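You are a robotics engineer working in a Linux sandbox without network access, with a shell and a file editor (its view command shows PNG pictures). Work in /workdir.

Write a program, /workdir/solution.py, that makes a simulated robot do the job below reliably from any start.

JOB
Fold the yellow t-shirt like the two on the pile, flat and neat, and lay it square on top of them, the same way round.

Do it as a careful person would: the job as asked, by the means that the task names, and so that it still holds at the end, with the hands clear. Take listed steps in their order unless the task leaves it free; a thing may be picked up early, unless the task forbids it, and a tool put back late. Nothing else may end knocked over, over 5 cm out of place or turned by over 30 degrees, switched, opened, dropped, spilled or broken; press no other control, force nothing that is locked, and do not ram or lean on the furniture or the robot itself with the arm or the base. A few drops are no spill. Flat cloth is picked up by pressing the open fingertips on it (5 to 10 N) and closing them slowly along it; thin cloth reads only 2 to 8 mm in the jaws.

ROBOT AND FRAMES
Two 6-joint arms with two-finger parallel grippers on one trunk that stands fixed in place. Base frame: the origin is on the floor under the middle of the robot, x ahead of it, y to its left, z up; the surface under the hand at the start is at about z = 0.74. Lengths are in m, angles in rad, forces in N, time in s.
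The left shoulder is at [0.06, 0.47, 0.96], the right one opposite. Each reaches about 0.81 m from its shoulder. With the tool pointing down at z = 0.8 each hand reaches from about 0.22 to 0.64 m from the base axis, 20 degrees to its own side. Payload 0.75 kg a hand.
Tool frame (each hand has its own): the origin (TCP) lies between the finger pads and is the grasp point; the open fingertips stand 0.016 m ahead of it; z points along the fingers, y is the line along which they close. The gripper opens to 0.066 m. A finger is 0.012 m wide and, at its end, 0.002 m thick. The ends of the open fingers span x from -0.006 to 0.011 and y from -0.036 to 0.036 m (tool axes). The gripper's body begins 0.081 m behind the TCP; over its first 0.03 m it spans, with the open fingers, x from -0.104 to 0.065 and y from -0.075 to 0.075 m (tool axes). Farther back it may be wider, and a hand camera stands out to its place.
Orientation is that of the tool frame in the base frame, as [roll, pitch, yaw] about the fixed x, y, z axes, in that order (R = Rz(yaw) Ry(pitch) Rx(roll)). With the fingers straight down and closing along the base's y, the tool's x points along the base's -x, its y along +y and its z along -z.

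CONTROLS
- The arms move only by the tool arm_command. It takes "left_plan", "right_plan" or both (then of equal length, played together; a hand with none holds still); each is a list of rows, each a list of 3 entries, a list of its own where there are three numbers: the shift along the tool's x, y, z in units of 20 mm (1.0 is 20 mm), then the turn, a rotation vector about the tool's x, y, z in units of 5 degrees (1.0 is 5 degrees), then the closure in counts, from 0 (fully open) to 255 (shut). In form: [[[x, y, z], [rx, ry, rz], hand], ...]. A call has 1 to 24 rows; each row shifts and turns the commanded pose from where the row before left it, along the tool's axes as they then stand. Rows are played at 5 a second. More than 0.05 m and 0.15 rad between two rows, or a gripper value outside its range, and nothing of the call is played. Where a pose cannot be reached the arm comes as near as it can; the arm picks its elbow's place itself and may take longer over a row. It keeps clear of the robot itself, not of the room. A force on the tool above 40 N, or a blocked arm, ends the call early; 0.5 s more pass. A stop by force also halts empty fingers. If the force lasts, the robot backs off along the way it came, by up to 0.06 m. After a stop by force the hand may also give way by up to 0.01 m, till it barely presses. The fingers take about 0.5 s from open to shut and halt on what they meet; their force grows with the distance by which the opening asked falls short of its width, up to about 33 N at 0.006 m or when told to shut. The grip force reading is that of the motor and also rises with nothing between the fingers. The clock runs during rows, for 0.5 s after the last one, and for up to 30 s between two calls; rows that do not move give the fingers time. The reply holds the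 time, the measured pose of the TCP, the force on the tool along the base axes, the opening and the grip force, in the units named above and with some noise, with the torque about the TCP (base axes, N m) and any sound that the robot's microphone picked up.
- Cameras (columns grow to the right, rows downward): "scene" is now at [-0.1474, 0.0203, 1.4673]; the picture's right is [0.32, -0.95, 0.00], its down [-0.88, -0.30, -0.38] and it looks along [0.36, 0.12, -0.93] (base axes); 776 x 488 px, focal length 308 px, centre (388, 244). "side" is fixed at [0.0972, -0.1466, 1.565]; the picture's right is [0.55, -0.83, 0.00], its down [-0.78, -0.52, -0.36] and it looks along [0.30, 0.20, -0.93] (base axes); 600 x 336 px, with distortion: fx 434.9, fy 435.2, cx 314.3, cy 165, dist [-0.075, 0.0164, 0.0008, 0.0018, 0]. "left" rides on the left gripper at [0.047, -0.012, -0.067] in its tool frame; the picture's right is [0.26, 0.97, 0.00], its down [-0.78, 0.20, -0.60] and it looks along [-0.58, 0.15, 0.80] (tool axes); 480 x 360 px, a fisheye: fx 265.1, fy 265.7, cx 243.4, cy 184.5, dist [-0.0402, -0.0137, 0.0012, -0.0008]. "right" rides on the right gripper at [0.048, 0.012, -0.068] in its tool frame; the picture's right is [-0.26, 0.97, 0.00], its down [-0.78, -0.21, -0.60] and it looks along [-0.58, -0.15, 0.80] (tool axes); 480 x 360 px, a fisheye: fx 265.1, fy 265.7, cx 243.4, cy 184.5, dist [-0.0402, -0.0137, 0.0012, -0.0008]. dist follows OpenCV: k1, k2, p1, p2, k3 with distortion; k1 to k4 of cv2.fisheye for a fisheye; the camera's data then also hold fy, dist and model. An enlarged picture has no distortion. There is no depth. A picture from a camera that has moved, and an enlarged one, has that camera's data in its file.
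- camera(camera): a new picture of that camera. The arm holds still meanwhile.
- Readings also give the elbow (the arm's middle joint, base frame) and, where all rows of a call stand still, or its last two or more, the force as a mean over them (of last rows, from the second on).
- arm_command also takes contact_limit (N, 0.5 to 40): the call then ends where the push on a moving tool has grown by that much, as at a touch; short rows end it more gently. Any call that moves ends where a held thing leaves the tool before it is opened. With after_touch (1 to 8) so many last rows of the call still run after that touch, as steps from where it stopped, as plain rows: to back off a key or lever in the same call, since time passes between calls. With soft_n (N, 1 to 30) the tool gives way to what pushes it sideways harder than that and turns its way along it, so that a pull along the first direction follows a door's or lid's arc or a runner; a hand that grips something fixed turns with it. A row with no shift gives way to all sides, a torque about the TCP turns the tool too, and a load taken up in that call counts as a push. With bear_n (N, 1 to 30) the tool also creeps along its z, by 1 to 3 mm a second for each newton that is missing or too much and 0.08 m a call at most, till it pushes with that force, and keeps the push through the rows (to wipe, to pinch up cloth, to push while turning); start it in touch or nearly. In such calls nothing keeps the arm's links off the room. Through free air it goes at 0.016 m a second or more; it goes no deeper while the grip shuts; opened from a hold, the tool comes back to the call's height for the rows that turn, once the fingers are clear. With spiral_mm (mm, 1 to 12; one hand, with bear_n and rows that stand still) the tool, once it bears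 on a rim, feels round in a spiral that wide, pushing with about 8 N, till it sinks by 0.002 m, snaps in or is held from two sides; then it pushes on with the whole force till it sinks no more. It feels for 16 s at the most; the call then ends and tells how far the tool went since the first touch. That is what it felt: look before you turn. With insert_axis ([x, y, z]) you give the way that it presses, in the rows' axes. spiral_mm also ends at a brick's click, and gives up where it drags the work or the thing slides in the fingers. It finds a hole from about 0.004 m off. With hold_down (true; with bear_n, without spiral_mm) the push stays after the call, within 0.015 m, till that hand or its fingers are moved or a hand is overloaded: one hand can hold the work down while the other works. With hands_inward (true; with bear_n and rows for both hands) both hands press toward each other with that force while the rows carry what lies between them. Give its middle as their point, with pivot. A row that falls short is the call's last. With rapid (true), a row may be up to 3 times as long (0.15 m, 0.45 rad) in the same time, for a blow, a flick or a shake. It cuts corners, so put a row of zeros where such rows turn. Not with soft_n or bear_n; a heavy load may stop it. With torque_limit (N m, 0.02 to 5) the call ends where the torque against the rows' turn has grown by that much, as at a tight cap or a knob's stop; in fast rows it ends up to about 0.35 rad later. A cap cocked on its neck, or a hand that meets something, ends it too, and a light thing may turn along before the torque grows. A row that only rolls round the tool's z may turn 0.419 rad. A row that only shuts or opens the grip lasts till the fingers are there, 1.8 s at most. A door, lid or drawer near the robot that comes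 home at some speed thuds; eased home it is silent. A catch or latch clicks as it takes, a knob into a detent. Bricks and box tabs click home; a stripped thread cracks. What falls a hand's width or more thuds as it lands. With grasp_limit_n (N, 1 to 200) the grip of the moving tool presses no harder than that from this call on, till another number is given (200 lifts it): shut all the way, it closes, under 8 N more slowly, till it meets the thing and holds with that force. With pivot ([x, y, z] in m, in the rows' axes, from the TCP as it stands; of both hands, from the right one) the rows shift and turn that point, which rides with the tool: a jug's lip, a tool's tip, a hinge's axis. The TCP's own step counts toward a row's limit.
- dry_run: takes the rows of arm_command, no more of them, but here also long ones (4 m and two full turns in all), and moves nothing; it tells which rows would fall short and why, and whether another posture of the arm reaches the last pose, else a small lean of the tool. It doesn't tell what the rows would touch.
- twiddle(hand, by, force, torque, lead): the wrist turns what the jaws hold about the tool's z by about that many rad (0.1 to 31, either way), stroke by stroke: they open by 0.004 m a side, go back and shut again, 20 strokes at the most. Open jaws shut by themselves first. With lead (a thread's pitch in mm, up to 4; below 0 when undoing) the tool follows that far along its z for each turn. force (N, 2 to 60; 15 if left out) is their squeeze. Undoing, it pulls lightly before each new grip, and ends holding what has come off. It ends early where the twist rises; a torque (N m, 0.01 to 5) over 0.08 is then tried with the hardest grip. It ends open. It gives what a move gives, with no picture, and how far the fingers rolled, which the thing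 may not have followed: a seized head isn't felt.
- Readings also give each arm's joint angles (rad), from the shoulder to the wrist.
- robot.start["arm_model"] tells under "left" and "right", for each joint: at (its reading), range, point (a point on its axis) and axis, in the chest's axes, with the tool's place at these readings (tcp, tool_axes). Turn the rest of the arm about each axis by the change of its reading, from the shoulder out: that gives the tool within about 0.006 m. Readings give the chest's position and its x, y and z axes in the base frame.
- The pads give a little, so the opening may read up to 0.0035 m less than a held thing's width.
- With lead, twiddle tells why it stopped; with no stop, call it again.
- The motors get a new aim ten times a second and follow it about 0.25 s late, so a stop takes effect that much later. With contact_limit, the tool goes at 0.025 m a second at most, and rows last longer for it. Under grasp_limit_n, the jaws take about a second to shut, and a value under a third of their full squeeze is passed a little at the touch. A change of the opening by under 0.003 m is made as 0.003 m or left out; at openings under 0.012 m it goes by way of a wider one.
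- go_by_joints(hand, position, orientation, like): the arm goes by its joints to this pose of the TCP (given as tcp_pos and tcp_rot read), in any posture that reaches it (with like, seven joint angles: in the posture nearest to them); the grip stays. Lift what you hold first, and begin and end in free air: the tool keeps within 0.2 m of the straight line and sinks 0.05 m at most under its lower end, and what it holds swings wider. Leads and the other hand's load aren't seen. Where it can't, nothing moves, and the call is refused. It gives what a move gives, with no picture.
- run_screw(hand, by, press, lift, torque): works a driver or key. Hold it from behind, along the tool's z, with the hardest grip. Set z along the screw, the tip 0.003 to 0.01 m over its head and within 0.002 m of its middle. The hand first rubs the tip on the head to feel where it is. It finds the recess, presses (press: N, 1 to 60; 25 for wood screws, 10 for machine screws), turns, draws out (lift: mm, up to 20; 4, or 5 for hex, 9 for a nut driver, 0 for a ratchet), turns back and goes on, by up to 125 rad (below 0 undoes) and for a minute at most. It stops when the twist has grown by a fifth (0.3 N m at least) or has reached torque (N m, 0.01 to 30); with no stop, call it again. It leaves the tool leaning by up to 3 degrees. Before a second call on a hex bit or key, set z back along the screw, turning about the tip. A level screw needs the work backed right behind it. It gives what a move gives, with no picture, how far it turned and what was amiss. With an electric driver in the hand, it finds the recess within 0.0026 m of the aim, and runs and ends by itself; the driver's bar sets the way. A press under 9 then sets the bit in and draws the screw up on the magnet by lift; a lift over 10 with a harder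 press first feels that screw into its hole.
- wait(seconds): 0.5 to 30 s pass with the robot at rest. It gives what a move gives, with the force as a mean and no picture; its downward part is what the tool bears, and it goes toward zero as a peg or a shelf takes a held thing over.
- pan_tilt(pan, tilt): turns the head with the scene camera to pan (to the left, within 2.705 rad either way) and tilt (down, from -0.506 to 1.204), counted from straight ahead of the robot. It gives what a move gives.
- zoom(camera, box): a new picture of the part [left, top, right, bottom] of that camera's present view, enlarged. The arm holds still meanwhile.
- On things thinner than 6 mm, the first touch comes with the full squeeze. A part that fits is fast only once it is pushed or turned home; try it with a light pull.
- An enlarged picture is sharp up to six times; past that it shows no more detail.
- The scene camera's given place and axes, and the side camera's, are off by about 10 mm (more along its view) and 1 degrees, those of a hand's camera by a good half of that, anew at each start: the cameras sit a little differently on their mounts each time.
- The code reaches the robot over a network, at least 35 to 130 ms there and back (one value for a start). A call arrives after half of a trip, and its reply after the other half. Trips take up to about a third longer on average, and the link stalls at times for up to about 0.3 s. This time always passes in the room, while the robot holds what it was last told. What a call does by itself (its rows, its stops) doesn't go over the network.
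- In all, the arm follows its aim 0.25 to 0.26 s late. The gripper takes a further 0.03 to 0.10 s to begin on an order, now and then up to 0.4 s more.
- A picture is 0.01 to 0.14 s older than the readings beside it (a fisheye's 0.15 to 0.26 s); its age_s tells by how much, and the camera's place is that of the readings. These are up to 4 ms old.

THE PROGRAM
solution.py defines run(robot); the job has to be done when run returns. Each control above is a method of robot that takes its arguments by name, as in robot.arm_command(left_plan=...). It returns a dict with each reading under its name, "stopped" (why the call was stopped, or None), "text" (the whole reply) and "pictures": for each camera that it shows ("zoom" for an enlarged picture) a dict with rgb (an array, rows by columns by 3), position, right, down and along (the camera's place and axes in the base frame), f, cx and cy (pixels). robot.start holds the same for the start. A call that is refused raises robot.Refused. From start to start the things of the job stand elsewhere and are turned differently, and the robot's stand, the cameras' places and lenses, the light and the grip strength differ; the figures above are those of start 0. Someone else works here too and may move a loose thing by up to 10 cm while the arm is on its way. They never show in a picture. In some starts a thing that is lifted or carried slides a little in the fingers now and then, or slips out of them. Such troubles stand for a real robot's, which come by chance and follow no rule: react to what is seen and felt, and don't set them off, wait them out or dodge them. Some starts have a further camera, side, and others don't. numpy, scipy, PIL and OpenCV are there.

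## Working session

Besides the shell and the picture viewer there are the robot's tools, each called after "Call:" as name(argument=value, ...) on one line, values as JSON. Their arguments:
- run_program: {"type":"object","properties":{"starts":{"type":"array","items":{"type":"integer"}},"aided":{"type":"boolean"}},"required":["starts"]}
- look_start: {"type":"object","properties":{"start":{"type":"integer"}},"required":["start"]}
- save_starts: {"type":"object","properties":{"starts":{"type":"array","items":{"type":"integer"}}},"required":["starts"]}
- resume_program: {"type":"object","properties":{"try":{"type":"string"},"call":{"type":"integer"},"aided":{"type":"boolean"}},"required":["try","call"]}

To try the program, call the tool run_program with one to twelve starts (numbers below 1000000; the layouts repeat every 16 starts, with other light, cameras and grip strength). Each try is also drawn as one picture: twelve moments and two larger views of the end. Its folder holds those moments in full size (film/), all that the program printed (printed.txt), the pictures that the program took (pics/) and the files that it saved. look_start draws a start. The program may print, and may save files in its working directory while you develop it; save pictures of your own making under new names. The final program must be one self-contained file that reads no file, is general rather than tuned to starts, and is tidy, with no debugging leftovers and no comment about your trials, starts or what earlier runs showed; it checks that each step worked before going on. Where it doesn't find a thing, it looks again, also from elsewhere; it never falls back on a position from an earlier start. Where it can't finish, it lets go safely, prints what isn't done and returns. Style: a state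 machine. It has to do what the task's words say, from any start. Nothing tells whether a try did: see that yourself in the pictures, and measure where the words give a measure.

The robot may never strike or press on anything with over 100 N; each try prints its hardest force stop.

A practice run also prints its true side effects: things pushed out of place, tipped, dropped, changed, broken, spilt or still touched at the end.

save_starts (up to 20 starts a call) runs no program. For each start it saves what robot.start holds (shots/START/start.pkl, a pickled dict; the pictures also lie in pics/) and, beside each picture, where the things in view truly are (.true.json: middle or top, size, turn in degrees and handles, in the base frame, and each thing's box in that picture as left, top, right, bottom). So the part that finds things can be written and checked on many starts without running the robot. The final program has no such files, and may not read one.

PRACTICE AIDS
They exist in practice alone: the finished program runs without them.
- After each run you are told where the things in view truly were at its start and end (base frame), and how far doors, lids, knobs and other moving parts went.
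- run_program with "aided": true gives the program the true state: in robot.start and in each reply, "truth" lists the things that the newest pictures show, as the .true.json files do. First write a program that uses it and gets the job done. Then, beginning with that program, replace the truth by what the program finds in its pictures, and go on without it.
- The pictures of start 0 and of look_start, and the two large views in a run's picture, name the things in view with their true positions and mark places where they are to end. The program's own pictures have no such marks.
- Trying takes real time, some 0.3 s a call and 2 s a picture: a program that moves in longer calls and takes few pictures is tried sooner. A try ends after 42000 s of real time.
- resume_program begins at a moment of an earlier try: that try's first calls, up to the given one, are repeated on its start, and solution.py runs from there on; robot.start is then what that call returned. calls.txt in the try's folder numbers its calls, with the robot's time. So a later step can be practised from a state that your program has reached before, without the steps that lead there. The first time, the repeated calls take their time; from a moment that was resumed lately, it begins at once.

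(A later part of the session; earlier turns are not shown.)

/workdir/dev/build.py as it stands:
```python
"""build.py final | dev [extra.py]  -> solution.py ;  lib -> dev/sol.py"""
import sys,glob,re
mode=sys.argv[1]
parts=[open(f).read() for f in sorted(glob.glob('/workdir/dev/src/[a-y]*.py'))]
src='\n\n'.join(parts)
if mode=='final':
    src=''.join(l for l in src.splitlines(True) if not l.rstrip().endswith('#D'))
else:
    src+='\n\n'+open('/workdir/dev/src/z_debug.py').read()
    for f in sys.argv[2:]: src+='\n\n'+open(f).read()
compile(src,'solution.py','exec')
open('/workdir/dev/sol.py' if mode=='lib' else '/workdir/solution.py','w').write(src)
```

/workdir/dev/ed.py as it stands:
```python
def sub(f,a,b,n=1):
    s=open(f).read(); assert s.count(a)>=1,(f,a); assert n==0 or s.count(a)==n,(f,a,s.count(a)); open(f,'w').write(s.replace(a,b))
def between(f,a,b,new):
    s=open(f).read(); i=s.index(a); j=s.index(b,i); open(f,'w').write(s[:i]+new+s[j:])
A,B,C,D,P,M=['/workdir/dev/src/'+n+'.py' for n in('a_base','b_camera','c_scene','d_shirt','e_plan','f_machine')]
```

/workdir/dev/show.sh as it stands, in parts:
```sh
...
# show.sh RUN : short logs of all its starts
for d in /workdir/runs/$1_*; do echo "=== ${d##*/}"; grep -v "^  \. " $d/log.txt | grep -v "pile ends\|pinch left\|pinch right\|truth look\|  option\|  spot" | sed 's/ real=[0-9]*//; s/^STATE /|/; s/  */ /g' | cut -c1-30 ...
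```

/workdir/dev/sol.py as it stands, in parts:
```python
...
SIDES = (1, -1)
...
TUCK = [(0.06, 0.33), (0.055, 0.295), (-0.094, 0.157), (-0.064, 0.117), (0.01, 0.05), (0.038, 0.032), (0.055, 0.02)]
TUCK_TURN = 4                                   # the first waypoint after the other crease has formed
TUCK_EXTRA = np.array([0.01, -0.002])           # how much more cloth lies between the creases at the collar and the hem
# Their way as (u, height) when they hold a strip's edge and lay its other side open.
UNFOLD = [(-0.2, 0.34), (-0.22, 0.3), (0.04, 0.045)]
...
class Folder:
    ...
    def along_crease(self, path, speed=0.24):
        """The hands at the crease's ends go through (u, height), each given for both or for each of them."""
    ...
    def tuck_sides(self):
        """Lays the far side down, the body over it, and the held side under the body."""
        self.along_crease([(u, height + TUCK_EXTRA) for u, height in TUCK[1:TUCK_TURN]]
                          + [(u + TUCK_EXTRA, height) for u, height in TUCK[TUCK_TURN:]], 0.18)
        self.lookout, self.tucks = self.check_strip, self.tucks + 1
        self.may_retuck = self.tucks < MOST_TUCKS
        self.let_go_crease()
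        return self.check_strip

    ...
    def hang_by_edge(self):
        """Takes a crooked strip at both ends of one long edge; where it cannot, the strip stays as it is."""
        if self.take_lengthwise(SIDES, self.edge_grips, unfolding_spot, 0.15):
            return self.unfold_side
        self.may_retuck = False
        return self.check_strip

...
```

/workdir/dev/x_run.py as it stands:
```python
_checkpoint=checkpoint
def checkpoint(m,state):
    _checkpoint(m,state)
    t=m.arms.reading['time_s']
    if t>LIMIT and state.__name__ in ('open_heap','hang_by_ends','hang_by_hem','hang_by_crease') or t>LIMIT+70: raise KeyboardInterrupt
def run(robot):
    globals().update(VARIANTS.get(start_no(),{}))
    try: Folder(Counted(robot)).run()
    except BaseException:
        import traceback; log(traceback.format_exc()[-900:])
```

View /workdir/tmp/a.jpg

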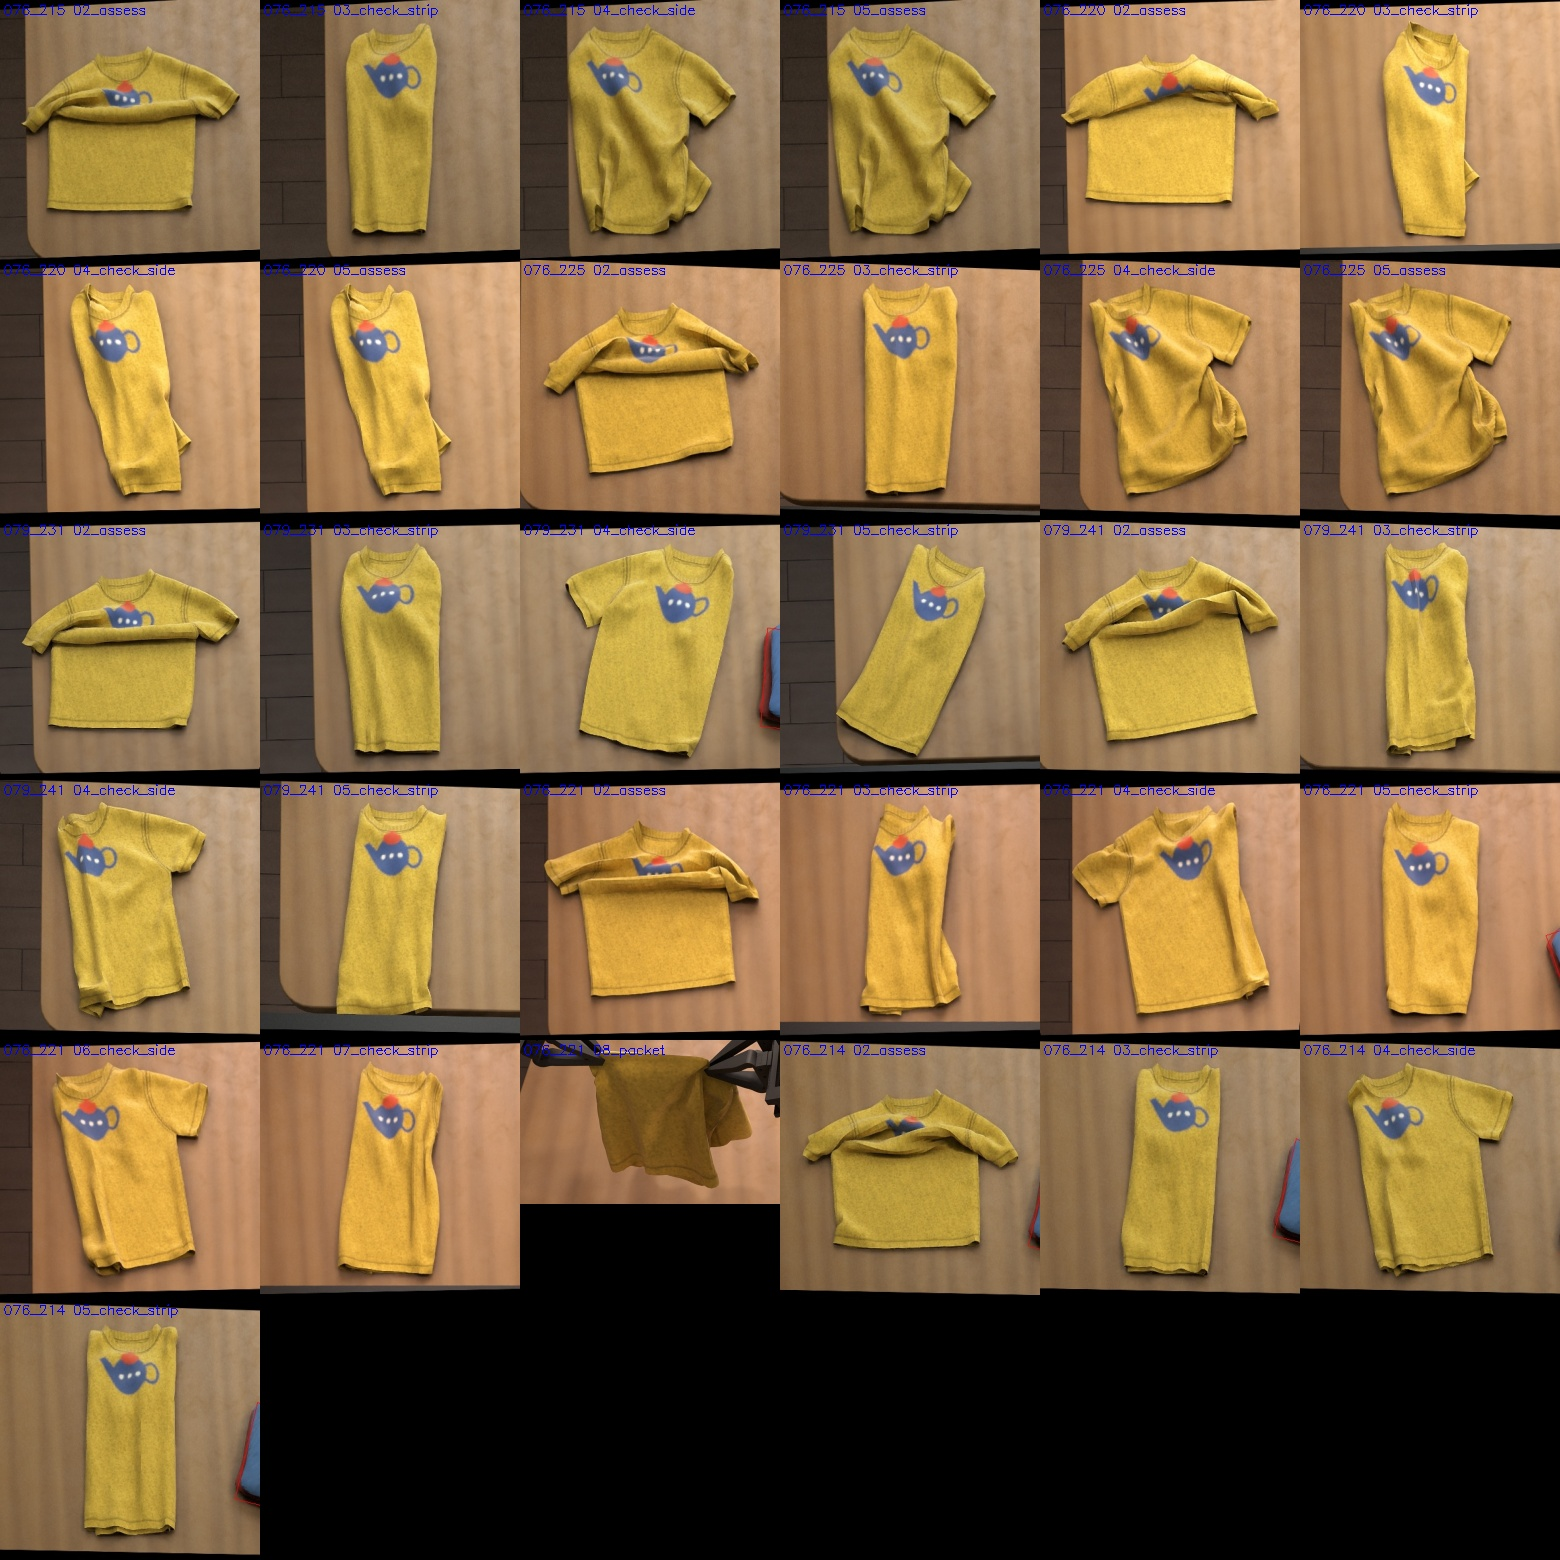

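```bash
cd /workdir/runs; for d in 081_start279 079_start231 081_start276 081_start273; do echo == $d; awk '/STATE hang_by_crease/{f=1} /STATE check_strip/{if(f)exit} f' $d/log.txt | cut -c1-250 | sed 's/real=[0-9]* //'; done
```

```text
== 081_start279
STATE hang_by_crease call=32 t=39.7 real=168
   option 1 right 0.92 0.06 [ 0.64 -0.05] [-0.906  0.423]
   option -1 left 0.83 0.00 [0.65 0.06] [-1.  0.]
   pinch left meet [0.576 0.078] place [0.576 0.072] cost 0.30 fingers [ 0.477 -0.052 -0.878] y [ 0.108  0.994 -0.   ] right meet [0.348 0.083] place [0.349 0.077] cost 0.53 fingers [ 0.559  0.08  -0.825] y [-0.141  0.99   0.   ]
  . t=44.9 n=16 l:[0.572 0.071 0.787] lag[-3  0  2] F[-14  13   2] o=42.2 r:[0.349 0.07  0.781] lag[ 0 -7 -4] F[ -6 -16   4] o=41.8
  . t=46.4 n=3 l:[0.574 0.07  0.748] lag[-4 -1  1] F[-11  10   5] o=42.2 r:[0.351 0.076 0.745] lag[ 3 -6 -2] F[ -5 -15   7] o=41.8
  . t=47.2 n=1 l:[0.574 0.07  0.745] lag[-4 -1  3] F[-11  10   6] o=42.2 r:[0.352 0.078 0.744] lag[ 4 -4  2] F[ -5 -13  10] o=41.4
  . t=48.1 n=1 l:[0.577 0.069 0.745] lag[-1 -3  7] F[-9  9  8] o=42.2 r:[0.353 0.08  0.744] lag[ 4 -2  6] F[ -5 -15  10] o=41.4
   roll left 0.3 T[0.23, 0.25, 0.14] right 0.4 T[-0.06, 0.09, -0.15]
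   depth left 0.0110
   depth right 0.0110
  . t=51.1 n=9 l:[0.574 0.075 0.754] lag[ -4  -3 -16] F[ 13 -14  -8] o=4.4 r:[0.349 0.08  0.75 ] lag[  1  -8 -20] F[ 7 20 -8] o=1.9
   RETRY ['right']
  . t=53.5 n=9 r:[0.352 0.08  0.745] lag[  4  -2 -11] F[ 6 18  0] o=42.5
  . t=54.5 n=1 r:[0.352 0.077 0.744] lag[  3  -5 -12] F[ 6 18 -1] o=42.5
  . t=55.7 n=3 r:[0.353 0.079 0.744] lag[ 2 -3 -3] F[2 5 3] o=42.5
  . t=56.6 n=1 r:[0.353 0.08  0.744] lag[ 2 -2  2] F[-3 -7  8] o=42.5
  . t=57.5 n=1 r:[0.354 0.08  0.744] lag[ 3 -2  6] F[-3 -8 10] o=42.5
   roll right -2.8 T[-0.29, 0.07, -0.2]
   depth right 0.0109
  . t=59.9 n=9 r:[0.353 0.081 0.748] lag[  3  -7 -22] F[ 8 18 -8] o=3.3
STATE stretch_crease call=44 t=59.9 real=375
  . t=61.0 n=2 l:[0.573 0.077 0.799] lag[ -6   0 -21] F[ 1 -1 -8] o=4.4 r:[0.353 0.081 0.799] lag[  3  -7 -21] F[ 5 16 -6] o=3.3
  . t=61.8 n=1 l:[0.575 0.099 0.804] lag[ -2  -1 -16] F[ 16 -14  -4] o=4.4 r:[0.301 0.094 0.799] lag[ -5  -6 -21] F[ 0  4 -4] o=3.3
  . t=62.7 n=1 l:[0.583 0.097 0.815] lag[-3 -3 -5] F[-9  9  1] o=4.4 r:[0.3   0.093 0.799] lag[  2  -7 -21] F[ 5 21 -6] o=3.3
  . t=63.5 n=1 l:[0.59  0.095 0.819] lag[-5 -5 -1] F[-15  12   0] o=4.4 r:[0.296 0.092 0.799] lag[  7  -8 -21] F[ 6 21 -6] o=3.3
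  . t=64.4 n=1 l:[0.595 0.09  0.818] lag[ -9 -10  -2] F[-17  13   1] o=4.4 r:[0.29  0.087 0.796] lag[ 10 -13 -24] F[ 2  1 -7] o=3.3
  . t=66.5 n=7 l:[0.6   0.11  1.053] lag[ -4 -10 -17] F[-4  0 -5] o=4.4 r:[0.293 0.118 1.046] lag[ 14  -2 -24] F[ 2  1 -3] o=3.3
   span 0.3073172817201263 asked 0.325
STATE tuck_sides call=50 t=66.5 real=446
  . t=71.1 n=20 l:[0.593 0.115 0.747] lag[-11 -10 -13] F[ 13 -12  -5] o=4.4 r:[0.293 0.102 0.754] lag[ 13 -11  -6] F[ -2 -18   3] o=3.3
  . t=73.3 n=7 l:[0.611 0.145 0.819] lag[ -7   0 -21] F[ 3 -3 -7] o=22.6 r:[0.266 0.128 0.817] lag[  0  -6 -23] F[ 2 13 -4] o=22.2
== 079_start231
STATE hang_by_crease call=33 t=38.7 real=295
   option 1 right 1.09 0.06 [ 0.64 -0.05] [-0.906  0.423]
   option -1 left 0.98 0.00 [0.65 0.06] [-1.  0.]
   pinch left meet [0.585 0.088] place [0.584 0.082] cost 0.29 fingers [ 0.475 -0.067 -0.878] y [0.14 0.99 0.  ] right meet [0.351 0.095] place [0.353 0.089] cost 0.69 fingers [ 0.549  0.131 -0.825] y [-0.232  0.973  0.   ]
  . t=43.6 n=17 l:[0.582 0.081 0.79 ] lag[-2 -1  5] F[-8  7  4] o=42.3 r:[0.359 0.081 0.781] lag[ 6 -8 -4] F[ -5 -16   4] o=42.3
  . t=44.8 n=3 l:[0.583 0.081 0.749] lag[-3 -1  2] F[-12  10   4] o=42.3 r:[0.354 0.09  0.745] lag[ 6 -5 -2] F[ -5 -16   8] o=42.0
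  . t=45.6 n=1 l:[0.583 0.081 0.745] lag[-3 -1  3] F[-10   9   6] o=42.3 r:[0.355 0.092 0.745] lag[ 7 -3  3] F[ -6 -16   8] o=42.0
  . t=46.4 n=1 l:[0.584 0.08  0.745] lag[-2 -2  7] F[-12  10   7] o=42.3 r:[0.357 0.094 0.744] lag[ 8 -1  6] F[ -6 -16  10] o=42.0
   roll left 0.3 T[0.2, 0.23, 0.17] right 0.5 T[0.0, 0.12, -0.1]
   depth left 0.0110
   depth right 0.0110
  . t=49.0 n=9 l:[0.582 0.088 0.756] lag[ -5   0 -14] F[ 15 -14  -9] o=3.2 r:[0.353 0.094 0.748] lag[  6  -7 -22] F[ 5 14 -8] o=2.0
   RETRY ['right']
  . t=51.3 n=9 r:[0.355 0.093 0.745] lag[  6  -2 -11] F[ 7 19 -6] o=41.8
  . t=52.1 n=1 r:[0.354 0.092 0.744] lag[  6  -3 -12] F[ 6 19 -3] o=41.8
  . t=53.3 n=3 r:[0.355 0.093 0.745] lag[ 4 -2 -2] F[1 4 2] o=41.8
  . t=54.1 n=1 r:[0.355 0.094 0.744] lag[ 5 -1  2] F[-2 -2  6] o=41.8
  . t=55.0 n=1 r:[0.356 0.095 0.744] lag[6 0 6] F[-3 -9  9] o=41.8
   roll right -2.8 T[-0.23, 0.03, -0.16]
   depth right 0.0110
  . t=57.4 n=9 r:[0.355 0.095 0.752] lag[  6  -6 -18] F[ 7 18 -8] o=3.5
STATE stretch_crease call=45 t=57.4 real=462
  . t=58.4 n=2 l:[0.58  0.089 0.801] lag[ -7   1 -19] F[ 2 -2 -7] o=3.2 r:[0.354 0.093 0.795] lag[  5  -8 -25] F[ 0  3 -7] o=3.5
  . t=59.3 n=1 l:[0.572 0.1   0.807] lag[ -5   0 -13] F[ 16 -14  -5] o=3.2 r:[0.31  0.096 0.799] lag[  4  -4 -21] F[ 5 22 -6] o=3.5
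  . t=60.1 n=1 l:[0.581 0.101 0.816] lag[-6  1 -4] F[-8  7 -1] o=3.2 r:[0.305 0.095 0.8  ] lag[  8  -5 -20] F[ 6 20 -6] o=3.5
  . t=60.9 n=1 l:[0.591 0.1   0.821] lag[-4  0  1] F[-13  12   0] o=3.2 r:[0.296 0.096 0.8  ] lag[  7  -4 -20] F[ 4 19 -6] o=3.5
  . t=61.7 n=1 l:[0.598 0.097 0.821] lag[-7 -3  1] F[-15  12   1] o=3.2 r:[0.287 0.092 0.796] lag[  8  -8 -24] F[ 2  0 -6] o=3.5
  . t=63.9 n=8 l:[0.603 0.117 1.053] lag[ -2  -3 -17] F[ 0 -1 -5] o=3.2 r:[0.288 0.122 1.051] lag[  9   2 -19] F[ 1 -5 -5] o=3.5
  . t=64.8 n=1 l:[0.606 0.114 1.056] lag[ -5  -6 -14] F[ 5 -6  0] o=3.2 r:[0.286 0.121 1.05 ] lag[ 14   1 -20] F[ 4 15  1] o=3.5
   span 0.320150467610895 asked 0.339
STATE tuck_sides call=52 t=64.8 real=551
  . t=69.5 n=20 l:[0.602 0.12  0.746] lag[ -9  -5 -14] F[ 16 -14  -7] o=3.2 r:[0.287 0.104 0.757] lag[14 -9 -3] F[ -4 -17   3] o=3.5
  . t=71.5 n=7 l:[0.618 0.146 0.819] lag[ -7   0 -21] F[ 1 -1 -7] o=22.2 r:[0.261 0.132 0.82 ] lag[  2  -2 -20] F[ 7 24 -4] o=22.5
== 081_start276
STATE hang_by_crease call=32 t=35.9 real=166
   option 1 left 1.07 0.00 [0.65 0.11] [-1.  0.]
   pinch left meet [0.603 0.074] place [0.604 0.08 ] cost 0.56 fingers [ 0.553 -0.113 -0.825] y [0.2  0.98 0.  ] right meet [0.36 0.07] place [0.359 0.075] cost 0.51 fingers [ 0.556  0.097 -0.825] y [-0.173  0.985  0.   ]
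  . t=40.2 n=16 l:[0.601 0.082 0.787] lag[-3  2  2] F[-8  6  3] o=41.6 r:[0.361 0.072 0.784] lag[ 1 -3 -1] F[ -4 -12   4] o=41.9
  . t=41.5 n=3 l:[0.604 0.08  0.749] lag[-2  2  2] F[-10   9   4] o=41.6 r:[0.361 0.076 0.748] lag[ 3 -2  1] F[ -4 -14   4] o=41.9
  . t=42.2 n=1 l:[0.606 0.08  0.747] lag[0 1 5] F[-12  10   7] o=41.6 r:[0.362 0.077 0.747] lag[ 4 -1  5] F[ -4 -13   6] o=41.9
  . t=43.0 n=1 l:[0.606 0.079 0.747] lag[0 0 9] F[-11   9   9] o=41.6 r:[0.363 0.079 0.747] lag[4 1 9] F[ -5 -13   9] o=41.9
   roll left -0.3 T[0.04, 0.22, 0.08] right -0.3 T[-0.25, 0.07, -0.19]
   depth left 0.0110
   depth right 0.0110
  . t=45.5 n=9 l:[0.602 0.078 0.754] lag[ -3   5 -16] F[ 15 -12  -7] o=4.2 r:[0.36  0.068 0.755] lag[  0  -4 -15] F[ 6 18 -8] o=4.2
STATE stretch_crease call=38 t=45.5 real=211
  . t=46.4 n=2 l:[0.6   0.079 0.799] lag[ -4   6 -21] F[ 2 -1 -6] o=4.2 r:[0.359 0.068 0.801] lag[ -1  -4 -19] F[ 0  2 -8] o=3.8
  . t=47.4 n=2 l:[0.575 0.073 0.804] lag[ -2   3 -16] F[ 16 -14  -6] o=4.2 r:[0.305 0.068 0.806] lag[ -1  -2 -14] F[ 5 17 -7] o=3.8
  . t=48.2 n=1 l:[0.584 0.071 0.818] lag[-2  1 -2] F[-10  10   0] o=4.2 r:[0.299 0.067 0.805] lag[  2  -3 -15] F[ 4 18 -6] o=3.8
  . t=49.4 n=1 l:[0.594 0.071 0.821] lag[-1  1  1] F[-14  13   1] o=4.2 r:[0.289 0.064 0.802] lag[  0  -6 -18] F[ 0  2 -8] o=3.8
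  . t=50.2 n=1 l:[0.603 0.071 0.821] lag[-2  1  1] F[-14  12   2] o=4.2 r:[0.282 0.067 0.805] lag[  3  -3 -15] F[ 5 17 -5] o=3.8
  . t=51.9 n=6 l:[0.607 0.05  1.052] lag[  3   0 -18] F[-2  1 -3] o=4.2 r:[0.28  0.052 1.059] lag[  0   2 -11] F[ 0 -2 -5] o=3.8
  . t=52.9 n=2 l:[0.61  0.047 1.062] lag[-2 -3 -8] F[-9  7 -7] o=3.8 r:[0.276 0.052 1.058] lag[  4   2 -12] F[ 6 24  7] o=3.8
  . t=53.9 n=2 l:[0.614 0.044 1.07 ] lag[-5 -6  0] F[-16  12  -6] o=4.2 r:[0.273 0.05  1.057] lag[  8   0 -13] F[ 7 25  7] o=3.8
  . t=55.1 n=2 l:[0.618 0.038 1.061] lag[ -8 -12  -9] F[ 10 -13   4] o=4.2 r:[0.272 0.049 1.057] lag[ 13  -1 -13] F[ 9 24  6] o=4.2
   span 0.3464402514233718 asked 0.36700000000000005
STATE tuck_sides call=47 t=55.1 real=293
  . t=59.9 n=21 l:[0.616 0.041 0.757] lag[-9 -4 -3] F[-18  14   5] o=4.2 r:[0.271 0.05  0.748] lag[ 12  -7 -12] F[11 18 -5] o=3.5
  . t=61.6 n=6 l:[0.636 0.027 0.817] lag[ -4   3 -23] F[ 0  0 -6] o=22.1 r:[0.244 0.03  0.825] lag[ -1  -6 -15] F[ 1  3 -7] o=22.4
== 081_start273
STATE hang_by_crease call=48 t=61.3 real=314
   option 1 right 1.02 0.14 [ 0.57 -0.02] [-0.643  0.766]
   option -1 left 1.16 0.00 [0.65 0.06] [-1.  0.]
   pinch left meet [0.62 0.09] place [0.619 0.084] cost 0.62 fingers [ 0.642 -0.052 -0.765] y [0.081 0.997 0.   ] right meet [0.314 0.099] place [0.315 0.093] cost 0.54 fingers [ 0.557  0.095 -0.825] y [-0.168  0.986  0.   ]
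  . t=66.1 n=17 l:[0.618 0.087 0.786] lag[-1  3  1] F[-12  11   3] o=42.2 r:[0.317 0.09  0.788] lag[ 2 -3  3] F[-3 -9  3] o=41.9
  . t=67.3 n=3 l:[0.62  0.086 0.748] lag[0 3 1] F[-12  10   5] o=42.2 r:[0.314 0.094 0.748] lag[ 1 -2  1] F[ -3 -13   4] o=41.9
  . t=68.1 n=1 l:[0.619 0.085 0.744] lag[0 3 2] F[-12  10   6] o=42.2 r:[0.315 0.095 0.746] lag[ 2 -1  4] F[ -4 -13   8] o=41.9
  . t=68.9 n=1 l:[0.62  0.084 0.743] lag[1 2 5] F[-12  10   8] o=42.2 r:[0.316 0.098 0.746] lag[3 2 8] F[0 2 8] o=41.9
   roll left 0.5 T[0.06, 0.13, 0.13] right -0.1 T[-0.33, 0.05, -0.19]
   depth left 0.0110
   depth right 0.0110
  . t=71.2 n=9 l:[0.617 0.089 0.753] lag[ -4   0 -17] F[ 15 -14  -9] o=2.2 r:[0.315 0.097 0.753] lag[  3  -5 -17] F[ 6 19 -8] o=3.8
   RETRY ['left']
  . t=73.6 n=9 l:[0.619 0.086 0.743] lag[ -1   4 -13] F[ 15 -12  -8] o=42.2
  . t=74.5 n=1 l:[0.619 0.083 0.757] lag[-1  1  1] F[-14  12   5] o=42.2
  . t=75.6 n=3 l:[0.619 0.083 0.751] lag[1 1 4] F[-6  5  4] o=42.2
  . t=76.4 n=1 l:[0.618 0.084 0.744] lag[0 2 2] F[-10   9   5] o=42.2
  . t=77.2 n=1 l:[0.618 0.084 0.743] lag[0 1 5] F[-12  11   7] o=42.2
   roll left -3.0 T[0.1, 0.18, 0.18]
   depth left 0.0110
  . t=79.5 n=9 l:[0.614 0.089 0.754] lag[ -4   1 -16] F[ 15 -14  -9] o=2.9
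STATE stretch_crease call=60 t=79.5 real=421
  . t=80.5 n=2 l:[0.613 0.091 0.798] lag[ -6   2 -22] F[ 2 -1 -7] o=2.9 r:[0.314 0.095 0.8  ] lag[  2  -7 -20] F[ 2  2 -7] o=3.8
  . t=81.5 n=2 l:[0.59  0.104 0.805] lag[ -1   4 -15] F[ 13 -12  -6] o=2.9 r:[0.294 0.097 0.803] lag[  1  -3 -17] F[ 4 14 -6] o=3.8
  . t=82.2 n=1 l:[0.591 0.103 0.807] lag[ -5   3 -13] F[-2  4 -4] o=2.9 r:[0.289 0.094 0.8  ] lag[  1  -6 -20] F[ 0  1 -6] o=3.8
  . t=83.0 n=1 l:[0.596 0.1   0.815] lag[-5  0 -5] F[-9  7  0] o=2.9 r:[0.288 0.095 0.804] lag[  4  -5 -16] F[ 6 21 -6] o=3.8
  . t=83.7 n=1 l:[0.599 0.098 0.821] lag[-5 -2  1] F[-13  11   2] o=2.9 r:[0.286 0.095 0.805] lag[  7  -5 -15] F[ 6 22 -6] o=3.8
  . t=85.9 n=7 l:[0.601 0.117 1.07 ] lag[-3 -3  0] F[-14  10  -7] o=2.9 r:[0.287 0.118 1.056] lag[  8  -2 -14] F[ 4 15  3] o=3.8
  . t=86.9 n=2 l:[0.606 0.114 1.069] lag[-5 -6 -1] F[-1 -1  3] o=2.9 r:[0.286 0.117 1.054] lag[ 13  -3 -16] F[ 8 27  7] o=3.8
   span 0.32114299779272 asked 0.339
STATE tuck_sides call=67 t=86.9 real=481
  . t=92.0 n=23 l:[0.603 0.121 0.745] lag[ -8  -4 -15] F[ 12 -12  -8] o=2.6 r:[0.284 0.109 0.76 ] lag[11 -4  0] F[ -6 -21   2] o=3.8
  . t=94.0 n=7 l:[0.621 0.149 0.821] lag[ -4   3 -19] F[ 2 -2 -6] o=21.8 r:[0.257 0.13  0.818] lag[ -2  -4 -22] F[ 2  4 -6] o=21.8
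```

```bash
cd /workdir/dev; cat > e7.py <<'EOF'
from ed import *
sub(M,"unfolding_spot, 0.15)","unfolding_spot, 0.2)")
sub(M,"""        self.along_crease([(u, height + TUCK_EXTRA) for u, height in TUCK[1:TUCK_TURN]]
                          + [(u + TUCK_EXTRA, height) for u, height in TUCK[TUCK_TURN:]], 0.18)
""","""        extra = TUCK_EXTRA if self.open_sides == SIDES else RETUCK_EXTRA
        self.along_crease([(u, height + extra) for u, height in TUCK[1:TUCK_TURN]]
                          + [(u + extra, height) for u, height in TUCK[TUCK_TURN:]], 0.18)
""")
sub(P,"""# Their way as (u, height) when they hold a strip's edge""","""RETUCK_EXTRA = np.array([0.004, -0.006])        # the same where the shirt has been unfolded from a strip
# Their way as (u, height) when they hold a strip's edge""")
EOF
PYTHONPATH=. python3 e7.py && cat > x_var.py <<'EOF'
LIMIT=260
VARIANTS={n:{'FORCE_TUCKS':2} for n in range(286,302)}
EOF
python3 build.py dev x_par.py x_var.py x_run.py; cat l10.py l10b.py lay10.py | head -120; ls ../start0 ../shots | head -40
```

```text
from off import *
m=ck('069_start186',12)
print(m.table, m.pile)
wide=View(loadpic(zooms('069_start186')[3]),m.correction)
p=find_pile(wide,[.5,0],.65,.003); print(p.frame.origin,p.frame.v,p.size)
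S=800; k=700
im=np.full((S,S+300,3),255,np.uint8); px=lambda xy:np.round(np.stack([450-xy[:,1]*k,S-20-xy[:,0]*k],1)).astype(np.int32)
cv2.fillPoly(im,[px(m.table)],(150,190,220)); cv2.fillPoly(im,[px(p.outline)],(200,120,60)); cv2.fillPoly(im,[px(m.shirt.outline)],(0,210,240))
cv2.arrowedLine(im,tuple(px(p.frame.origin[None])[0].tolist()),tuple(px((p.frame.origin-.08*p.frame.v)[None])[0].tolist()),(0,0,0),2)
cv2.fillPoly(im,[px(np.array([[0,-.6],[0,.6],[DECK_X,.6],[DECK_X,-.6]]))],(90,90,90))
for hand in HANDS:
    for h,c in ((0,(0,0,255)),(.08,(0,128,0)),(.27,(255,0,0))):
        r=best_margin(hand,SHOULDER[hand][:2],h); print(h,r); cv2.circle(im,tuple(int(x) for x in px(SHOULDER[hand][None])[0]),int(r*k),c,1)
cv2.imwrite('/workdir/tmp/a.jpg',im)
from combos import *
T,P_,_=combo(10,10); B=Box(P_,[-1,1]); print(B.frame.origin,np.degrees(angle_of(-B.frame.v)),B.size)
import copy
piles=[]
for turn in (0,10,20,30,45):
    ok=[]
    for x in np.arange(.22,.6,.01):
        for y in np.arange(-.35,.1,.01):
            b=copy.copy(B); b.frame=Frame([x,y],heading(angle_of(B.frame.v)+np.radians(turn)))
            if depth_in(T,b.corners()).min()<-.025: continue
            mg=laying_margin(b.frame)
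            if mg>0.0: ok.append((b,mg))
    piles.append((turn,ok)); print(turn,len(ok),ok and max(m for _,m in ok), ok and min((b.frame.origin.round(2).tolist() for b,_ in ok),key=lambda p:p[0]+p[1]))
far=copy.copy(B); far.frame=Frame([1.5,-1],B.frame.v)
strips=[]
for a in range(-20,100,10):
    n=0
    for x in np.arange(.35,.7,.015):
        for y in np.arange(-.2,.2,.015):
            f=Frame([x,y],-heading(np.radians(a))); C=f.world([[-.08,-.19],[.08,-.19],[.08,.195],[-.08,.195]])
            over=-depth_in(T,C).min()
            if over>.06: continue
            G={h:fold_grip(f.world([s*.057,0]),f.v,-s*f.u) for h,s in sides_for(f.v).items()}
            if all(postures_for(h,g,far) for h,g in G.items()): strips.append((a,f,C,over)); n+=1
    print('strip',a,n,min([s[3] for s in strips if s[0]==a],default=None))
for turn,ok in piles:
    best=[]
    for b,mg in ok:
        for a,f,C,over in strips:
            pts=np.vstack([np.linspace(C[i],C[i-1],12) for i in range(4)])
            gap=-depth_in(b.corners(),pts).max()
            best.append((min(gap-.02,mg,.03-over),round(gap,3),round(mg,3),round(over,3),a,f.origin.round(2),b.frame.origin.round(2)))
    best.sort(key=lambda r:-r[0]); print(turn,best[:2])
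from off import *
L=pickle.load(open('layouts.pkl','rb'))
ims=[]
for n in (10,2,7,1):
    table,pile,heap=L[n]
    im=np.full((700,700,3),255,np.uint8)
    P=lambda p:np.round(np.c_[350-np.asarray(p)[:,1]*500,650-np.asarray(p)[:,0]*500]).astype(np.int32)
    cv2.fillPoly(im,[P(table)],(170,200,230)); cv2.fillPoly(im,[P(pile)],(200,120,60)); cv2.fillPoly(im,[P(heap)],(0,220,240))
    for h,c in zip(HANDS,((0,0,255),(0,140,0))):
        for z,t in((0,2),(.1,1),(.3,1)):
            r=best_margin(h,SHOULDER[h][:2],z); cv2.circle(im,tuple(map(int,P([SHOULDER[h][:2]])[0])),int(r*500),c,t); 
            if n==10 and h=='left': print(z,r)
    cv2.line(im,(0,int(650-.175*500)),(700,int(650-.175*500)),(0,0,0),2)
    for x in np.arange(0,1.2,.1): cv2.putText(im,f'{x:.1f}',(2,int(650-x*500)),0,.4,(0,0,0))
    for y in np.arange(-.6,.61,.1): cv2.putText(im,f'{y:.1f}',(int(340-y*500),690),0,.4,(0,0,0))
    cv2.putText(im,str(n),(330,20),0,.7,(0,0,0)); ims.append(im); print(n,np.round(table,3).tolist())
cv2.imwrite('../tmp/a.jpg',np.vstack([np.hstack(ims[:2]),np.hstack(ims[2:])]))
../shots:
0
1
10
100
101
102
103
104
105
106
107
108
109
11
110
111
112
113
114
115
116
117
118
119
12
120
121
122
123
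124
125
126
127
128
129
13
130
131
132
```

Call:
run_program(starts=[286,288,289,290,291,293,295,296,297,299,300,301], aided=true)

```text
start 286: the program ran to its end; ended at 191 s after 123 calls; force stops 1, the hardest at 46 N; side effects: none; picture: runs/082_start286/film.png
truly, at the start (base frame, m): yellow t-shirt middle [0.432, -0.044, 0.763], its own corners (two of the hem, then the upper outer ends) [[0.341, -0.05, 0.742], [0.401, -0.119, 0.755], [0.471, -0.138, 0.753], [0.413, 0.062, 0.741]], the middle of its top edge [0.532, -0.095, 0.755], 23% lying open; folded blue t-shirt middle [0.449, -0.237, 0.77], turned -83.0 degrees; folded red t-shirt middle [0.454, -0.228, 0.75], turned -85.0 degrees
truly, at the end (base frame, m): yellow t-shirt middle [0.452, -0.235, 0.796], its own corners (two of the hem, then the upper outer ends) [[0.514, -0.202, 0.791], [0.549, -0.27, 0.795], [0.497, -0.199, 0.815], [0.499, -0.249, 0.789]], the middle of its top edge [0.546, -0.239, 0.796], 27% lying open; folded blue t-shirt middle [0.449, -0.237, 0.77], turned -83.0 degrees; folded red t-shirt middle [0.454, -0.228, 0.75], turned -85.0 degrees
open_heap failed: the shirt lies out of reach
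The shirt lies folded on the pile.

start 288: the program ran to its end; ended at 193 s after 132 calls; force stops 0; side effects: none; picture: runs/082_start288/film.png
truly, at the start (base frame, m): yellow t-shirt middle [0.369, -0.062, 0.763], its own corners (two of the hem, then the upper outer ends) [[0.282, -0.093, 0.742], [0.359, -0.142, 0.755], [0.434, -0.143, 0.752], [0.322, 0.035, 0.741]], the middle of its top edge [0.479, -0.083, 0.755], 24% lying open; folded blue t-shirt middle [0.355, -0.246, 0.77], turned -97.0 degrees; folded red t-shirt middle [0.36, -0.241, 0.75], turned -100.0 degrees
truly, at the end (base frame, m): yellow t-shirt middle [0.348, -0.247, 0.795], its own corners (two of the hem, then the upper outer ends) [[0.414, -0.19, 0.798], [0.42, -0.319, 0.783], [0.41, -0.218, 0.808], [0.376, -0.247, 0.8]], the middle of its top edge [0.445, -0.252, 0.782], 28% lying open; folded blue t-shirt middle [0.355, -0.246, 0.77], turned -97.0 degrees; folded red t-shirt middle [0.36, -0.241, 0.75], turned -100.0 degrees
open_heap failed: the shirt lies out of reach
The shirt lies folded on the pile.

start 289: the program ran to its end; ended at 270 s after 173 calls; force stops 0; side effects: none; picture: runs/082_start289/film.png
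truly, at the start (base frame, m): yellow t-shirt middle [0.421, -0.038, 0.763], its own corners (two of the hem, then the upper outer ends) [[0.33, -0.032, 0.742], [0.38, -0.108, 0.755], [0.449, -0.139, 0.752], [0.416, 0.069, 0.741]], the middle of its top edge [0.514, -0.102, 0.755], 23% lying open; folded blue t-shirt middle [0.505, -0.319, 0.77], turned -74.0 degrees; folded red t-shirt middle [0.509, -0.309, 0.75], turned -77.0 degrees
truly, at the end (base frame, m): yellow t-shirt middle [0.499, -0.328, 0.796], its own corners (two of the hem, then the upper outer ends) [[0.585, -0.288, 0.797], [0.584, -0.324, 0.789], [0.54, -0.279, 0.803], [0.529, -0.381, 0.79]], the middle of its top edge [0.582, -0.298, 0.795], 25% lying open; folded blue t-shirt middle [0.509, -0.324, 0.77], turned -78.0 degrees; folded red t-shirt middle [0.513, -0.318, 0.75], turned -78.0 degrees
The shirt lies folded on the pile.

start 290: the program ran to its end; ended at 247 s after 161 calls; force stops 0; side effects: none; picture: runs/082_start290/film.png
truly, at the start (base frame, m): yellow t-shirt middle [0.468, 0.116, 0.763], its own corners (two of the hem, then the upper outer ends) [[0.377, 0.11, 0.742], [0.437, 0.041, 0.755], [0.509, 0.02, 0.752], [0.449, 0.222, 0.741]], the middle of its top edge [0.568, 0.065, 0.755], 24% lying open; folded blue t-shirt middle [0.538, -0.18, 0.77], turned -74.0 degrees; folded red t-shirt middle [0.541, -0.17, 0.75], turned -77.0 degrees
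truly, at the end (base frame, m): yellow t-shirt middle [0.535, -0.176, 0.797], its own corners (two of the hem, then the upper outer ends) [[0.596, -0.127, 0.787], [0.609, -0.193, 0.794], [0.594, -0.146, 0.786], [0.585, -0.208, 0.812]], the middle of its top edge [0.625, -0.125, 0.78], 28% lying open
The shirt lies folded on the pile.

start 291: the program ran to its end; ended at 188 s after 122 calls; force stops 0; side effects: none; picture: runs/082_start291/film.png
truly, at the start (base frame, m): yellow t-shirt middle [0.335, 0.007, 0.763], its own corners (two of the hem, then the upper outer ends) [[0.244, 0.0, 0.742], [0.305, -0.068, 0.755], [0.377, -0.089, 0.752], [0.315, 0.112, 0.741]], the middle of its top edge [0.436, -0.042, 0.755], 24% lying open; folded blue t-shirt middle [0.345, -0.295, 0.77], turned -80.0 degrees; folded red t-shirt middle [0.35, -0.286, 0.75], turned -83.0 degrees
truly, at the end (base frame, m): yellow t-shirt middle [0.334, -0.286, 0.796], its own corners (two of the hem, then the upper outer ends) [[0.397, -0.253, 0.796], [0.4, -0.291, 0.793], [0.364, -0.237, 0.799], [0.383, -0.326, 0.808]], the middle of its top edge [0.424, -0.26, 0.782], 26% lying open; folded blue t-shirt middle [0.345, -0.295, 0.77], turned -80.0 degrees; folded red t-shirt middle [0.35, -0.286, 0.75], turned -83.0 degrees
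The shirt lies folded on the pile.

start 293: the program ran to its end; ended at 330 s after 210 calls; force stops 0; side effects: none; picture: runs/082_start293/film.png
truly, at the start (base frame, m): yellow t-shirt middle [0.442, 0.005, 0.763], its own corners (two of the hem, then the upper outer ends) [[0.364, -0.043, 0.742], [0.45, -0.075, 0.755], [0.523, -0.06, 0.751], [0.375, 0.089, 0.741]], the middle of its top edge [0.554, 0.009, 0.755], 24% lying open; folded blue t-shirt middle [0.397, -0.277, 0.77], turned -92.0 degrees; folded red t-shirt middle [0.403, -0.272, 0.75], turned -94.0 degrees
truly, at the end (base frame, m): yellow t-shirt middle [0.401, -0.287, 0.794], its own corners (two of the hem, then the upper outer ends) [[0.454, -0.274, 0.785], [0.46, -0.333, 0.785], [0.439, -0.351, 0.799], [0.462, -0.307, 0.791]], the middle of its top edge [0.523, -0.278, 0.787], 33% lying open; folded blue t-shirt middle [0.407, -0.28, 0.77], turned -89.0 degrees; folded red t-shirt middle [0.414, -0.279, 0.75], turned -90.0 degrees
Not done: the folded shirt does not lie square on the pile.

start 295: the program ran to its end; ended at 197 s after 131 calls; force stops 0; side effects: none; picture: runs/082_start295/film.png
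truly, at the start (base frame, m): yellow t-shirt middle [0.396, -0.179, 0.763], its own corners (two of the hem, then the upper outer ends) [[0.31, -0.211, 0.742], [0.388, -0.259, 0.755], [0.463, -0.259, 0.752], [0.348, -0.083, 0.741]], the middle of its top edge [0.507, -0.198, 0.755], 24% lying open; folded blue t-shirt middle [0.415, -0.45, 0.77], turned -96.0 degrees; folded red t-shirt middle [0.42, -0.445, 0.75], turned -99.0 degrees
truly, at the end (base frame, m): yellow t-shirt middle [0.422, -0.452, 0.794], its own corners (two of the hem, then the upper outer ends) [[0.481, -0.419, 0.785], [0.469, -0.503, 0.798], [0.472, -0.415, 0.802], [0.483, -0.46, 0.783]], the middle of its top edge [0.531, -0.482, 0.772], 31% lying open; folded blue t-shirt middle [0.423, -0.457, 0.77], turned -91.0 degrees; folded red t-shirt middle [0.429, -0.456, 0.75], turned -92.0 degrees
The shirt lies folded on the pile.

start 296: the program ran to its end; ended at 171 s after 121 calls; force stops 0; side effects: none; picture: runs/082_start296/film.png
truly, at the start (base frame, m): yellow t-shirt middle [0.359, 0.119, 0.763], its own corners (two of the hem, then the upper outer ends) [[0.277, 0.079, 0.742], [0.359, 0.038, 0.755], [0.434, 0.045, 0.752], [0.302, 0.21, 0.741]], the middle of its top edge [0.472, 0.11, 0.755], 24% lying open; folded blue t-shirt middle [0.418, -0.145, 0.77], turned -108.0 degrees; folded red t-shirt middle [0.422, -0.142, 0.75], turned -111.0 degrees
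truly, at the end (base frame, m): yellow t-shirt middle [0.422, -0.144, 0.794], its own corners (two of the hem, then the upper outer ends) [[0.503, -0.104, 0.789], [0.489, -0.203, 0.791], [0.487, -0.142, 0.8], [0.443, -0.194, 0.796]], the middle of its top edge [0.509, -0.19, 0.779], 28% lying open
The shirt lies folded on the pile.

start 297: the program ran to its end; ended at 216 s after 140 calls; force stops 0; side effects: none; picture: runs/082_start297/film.png
truly, at the start (base frame, m): yellow t-shirt middle [0.379, -0.071, 0.763], its own corners (two of the hem, then the upper outer ends) [[0.293, -0.102, 0.742], [0.37, -0.151, 0.755], [0.445, -0.151, 0.752], [0.331, 0.025, 0.741]], the middle of its top edge [0.489, -0.091, 0.755], 24% lying open; folded blue t-shirt middle [0.375, -0.293, 0.77], turned -79.0 degrees; folded red t-shirt middle [0.379, -0.283, 0.75], turned -81.0 degrees
truly, at the end (base frame, m): yellow t-shirt middle [0.368, -0.28, 0.795], its own corners (two of the hem, then the upper outer ends) [[0.43, -0.232, 0.784], [0.445, -0.317, 0.789], [0.376, -0.248, 0.795], [0.413, -0.305, 0.803]], the middle of its top edge [0.475, -0.265, 0.78], 27% lying open; folded blue t-shirt middle [0.375, -0.293, 0.77], turned -79.0 degrees; folded red t-shirt middle [0.379, -0.283, 0.75], turned -81.0 degrees
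open_heap failed: the shirt lies out of reach
The shirt lies folded on the pile.

start 299: the program ran to its end; ended at 191 s after 129 calls; force stops 0; side effects: none; picture: runs/082_start299/film.png
truly, at the start (base frame, m): yellow t-shirt middle [0.419, 0.001, 0.763], its own corners (two of the hem, then the upper outer ends) [[0.33, 0.018, 0.742], [0.371, -0.064, 0.755], [0.435, -0.102, 0.752], [0.428, 0.108, 0.741]], the middle of its top edge [0.504, -0.073, 0.755], 24% lying open; folded blue t-shirt middle [0.34, -0.284, 0.77], turned -104.0 degrees; folded red t-shirt middle [0.344, -0.281, 0.75], turned -106.0 degrees
truly, at the end (base frame, m): yellow t-shirt middle [0.34, -0.286, 0.793], its own corners (two of the hem, then the upper outer ends) [[0.449, -0.228, 0.783], [0.395, -0.354, 0.79], [0.404, -0.278, 0.791], [0.344, -0.341, 0.796]], the middle of its top edge [0.44, -0.303, 0.782], 29% lying open; folded blue t-shirt middle [0.346, -0.286, 0.77], turned -105.0 degrees; folded red t-shirt middle [0.349, -0.289, 0.75], turned -106.0 degrees
The shirt lies folded on the pile.

start 300: the program ran to its end; ended at 278 s after 193 calls; force stops 5, the hardest at 62 N; side effects: none; picture: runs/082_start300/film.png
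truly, at the start (base frame, m): yellow t-shirt middle [0.398, 0.009, 0.763], its own corners (two of the hem, then the upper outer ends) [[0.308, 0.024, 0.742], [0.352, -0.057, 0.755], [0.418, -0.093, 0.752], [0.403, 0.117, 0.741]], the middle of its top edge [0.486, -0.062, 0.755], 24% lying open; folded blue t-shirt middle [0.447, -0.284, 0.77], turned -83.0 degrees; folded red t-shirt middle [0.452, -0.275, 0.75], turned -85.0 degrees
truly, at the end (base frame, m): yellow t-shirt middle [0.359, 0.06, 0.751], its own corners (two of the hem, then the upper outer ends) [[0.397, -0.159, 0.747], [0.429, -0.096, 0.757], [0.362, 0.171, 0.741], [0.503, 0.138, 0.746]], the middle of its top edge [0.36, 0.2, 0.762], 45% lying open; folded blue t-shirt middle [0.447, -0.284, 0.77], turned -83.0 degrees; folded red t-shirt middle [0.452, -0.275, 0.75], turned -85.0 degrees
unfold_side failed: stopped in row 4 (right hand): the force on the tool passed its limit at 40 N (the readings are from after the stop); the commanded pose is now the measured one
hang_by_hem failed: the shirt lies out of reach

start 301: the program ran to its end; ended at 269 s after 180 calls; force stops 1, the hardest at 57 N; side effects: none; picture: runs/082_start301/film.png
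truly, at the start (base frame, m): yellow t-shirt middle [0.327, 0.021, 0.763], its own corners (two of the hem, then the upper outer ends) [[0.236, 0.013, 0.742], [0.298, -0.055, 0.755], [0.37, -0.074, 0.752], [0.305, 0.126, 0.741]], the middle of its top edge [0.429, -0.027, 0.755], 24% lying open; folded blue t-shirt middle [0.348, -0.272, 0.77], turned -72.0 degrees; folded red t-shirt middle [0.351, -0.261, 0.75], turned -75.0 degrees
truly, at the end (base frame, m): yellow t-shirt middle [0.489, 0.179, 0.751], its own corners (two of the hem, then the upper outer ends) [[0.471, 0.342, 0.758], [0.519, 0.172, 0.744], [0.489, -0.057, 0.741], [0.36, 0.303, 0.75]], the middle of its top edge [0.429, 0.079, 0.742], 47% lying open; folded blue t-shirt middle [0.348, -0.272, 0.77], turned -72.0 degrees; folded red t-shirt middle [0.351, -0.261, 0.75], turned -75.0 degrees
lay_on_pile failed: a hand fell short of its way
open_heap failed: the shirt lies out of reach
```

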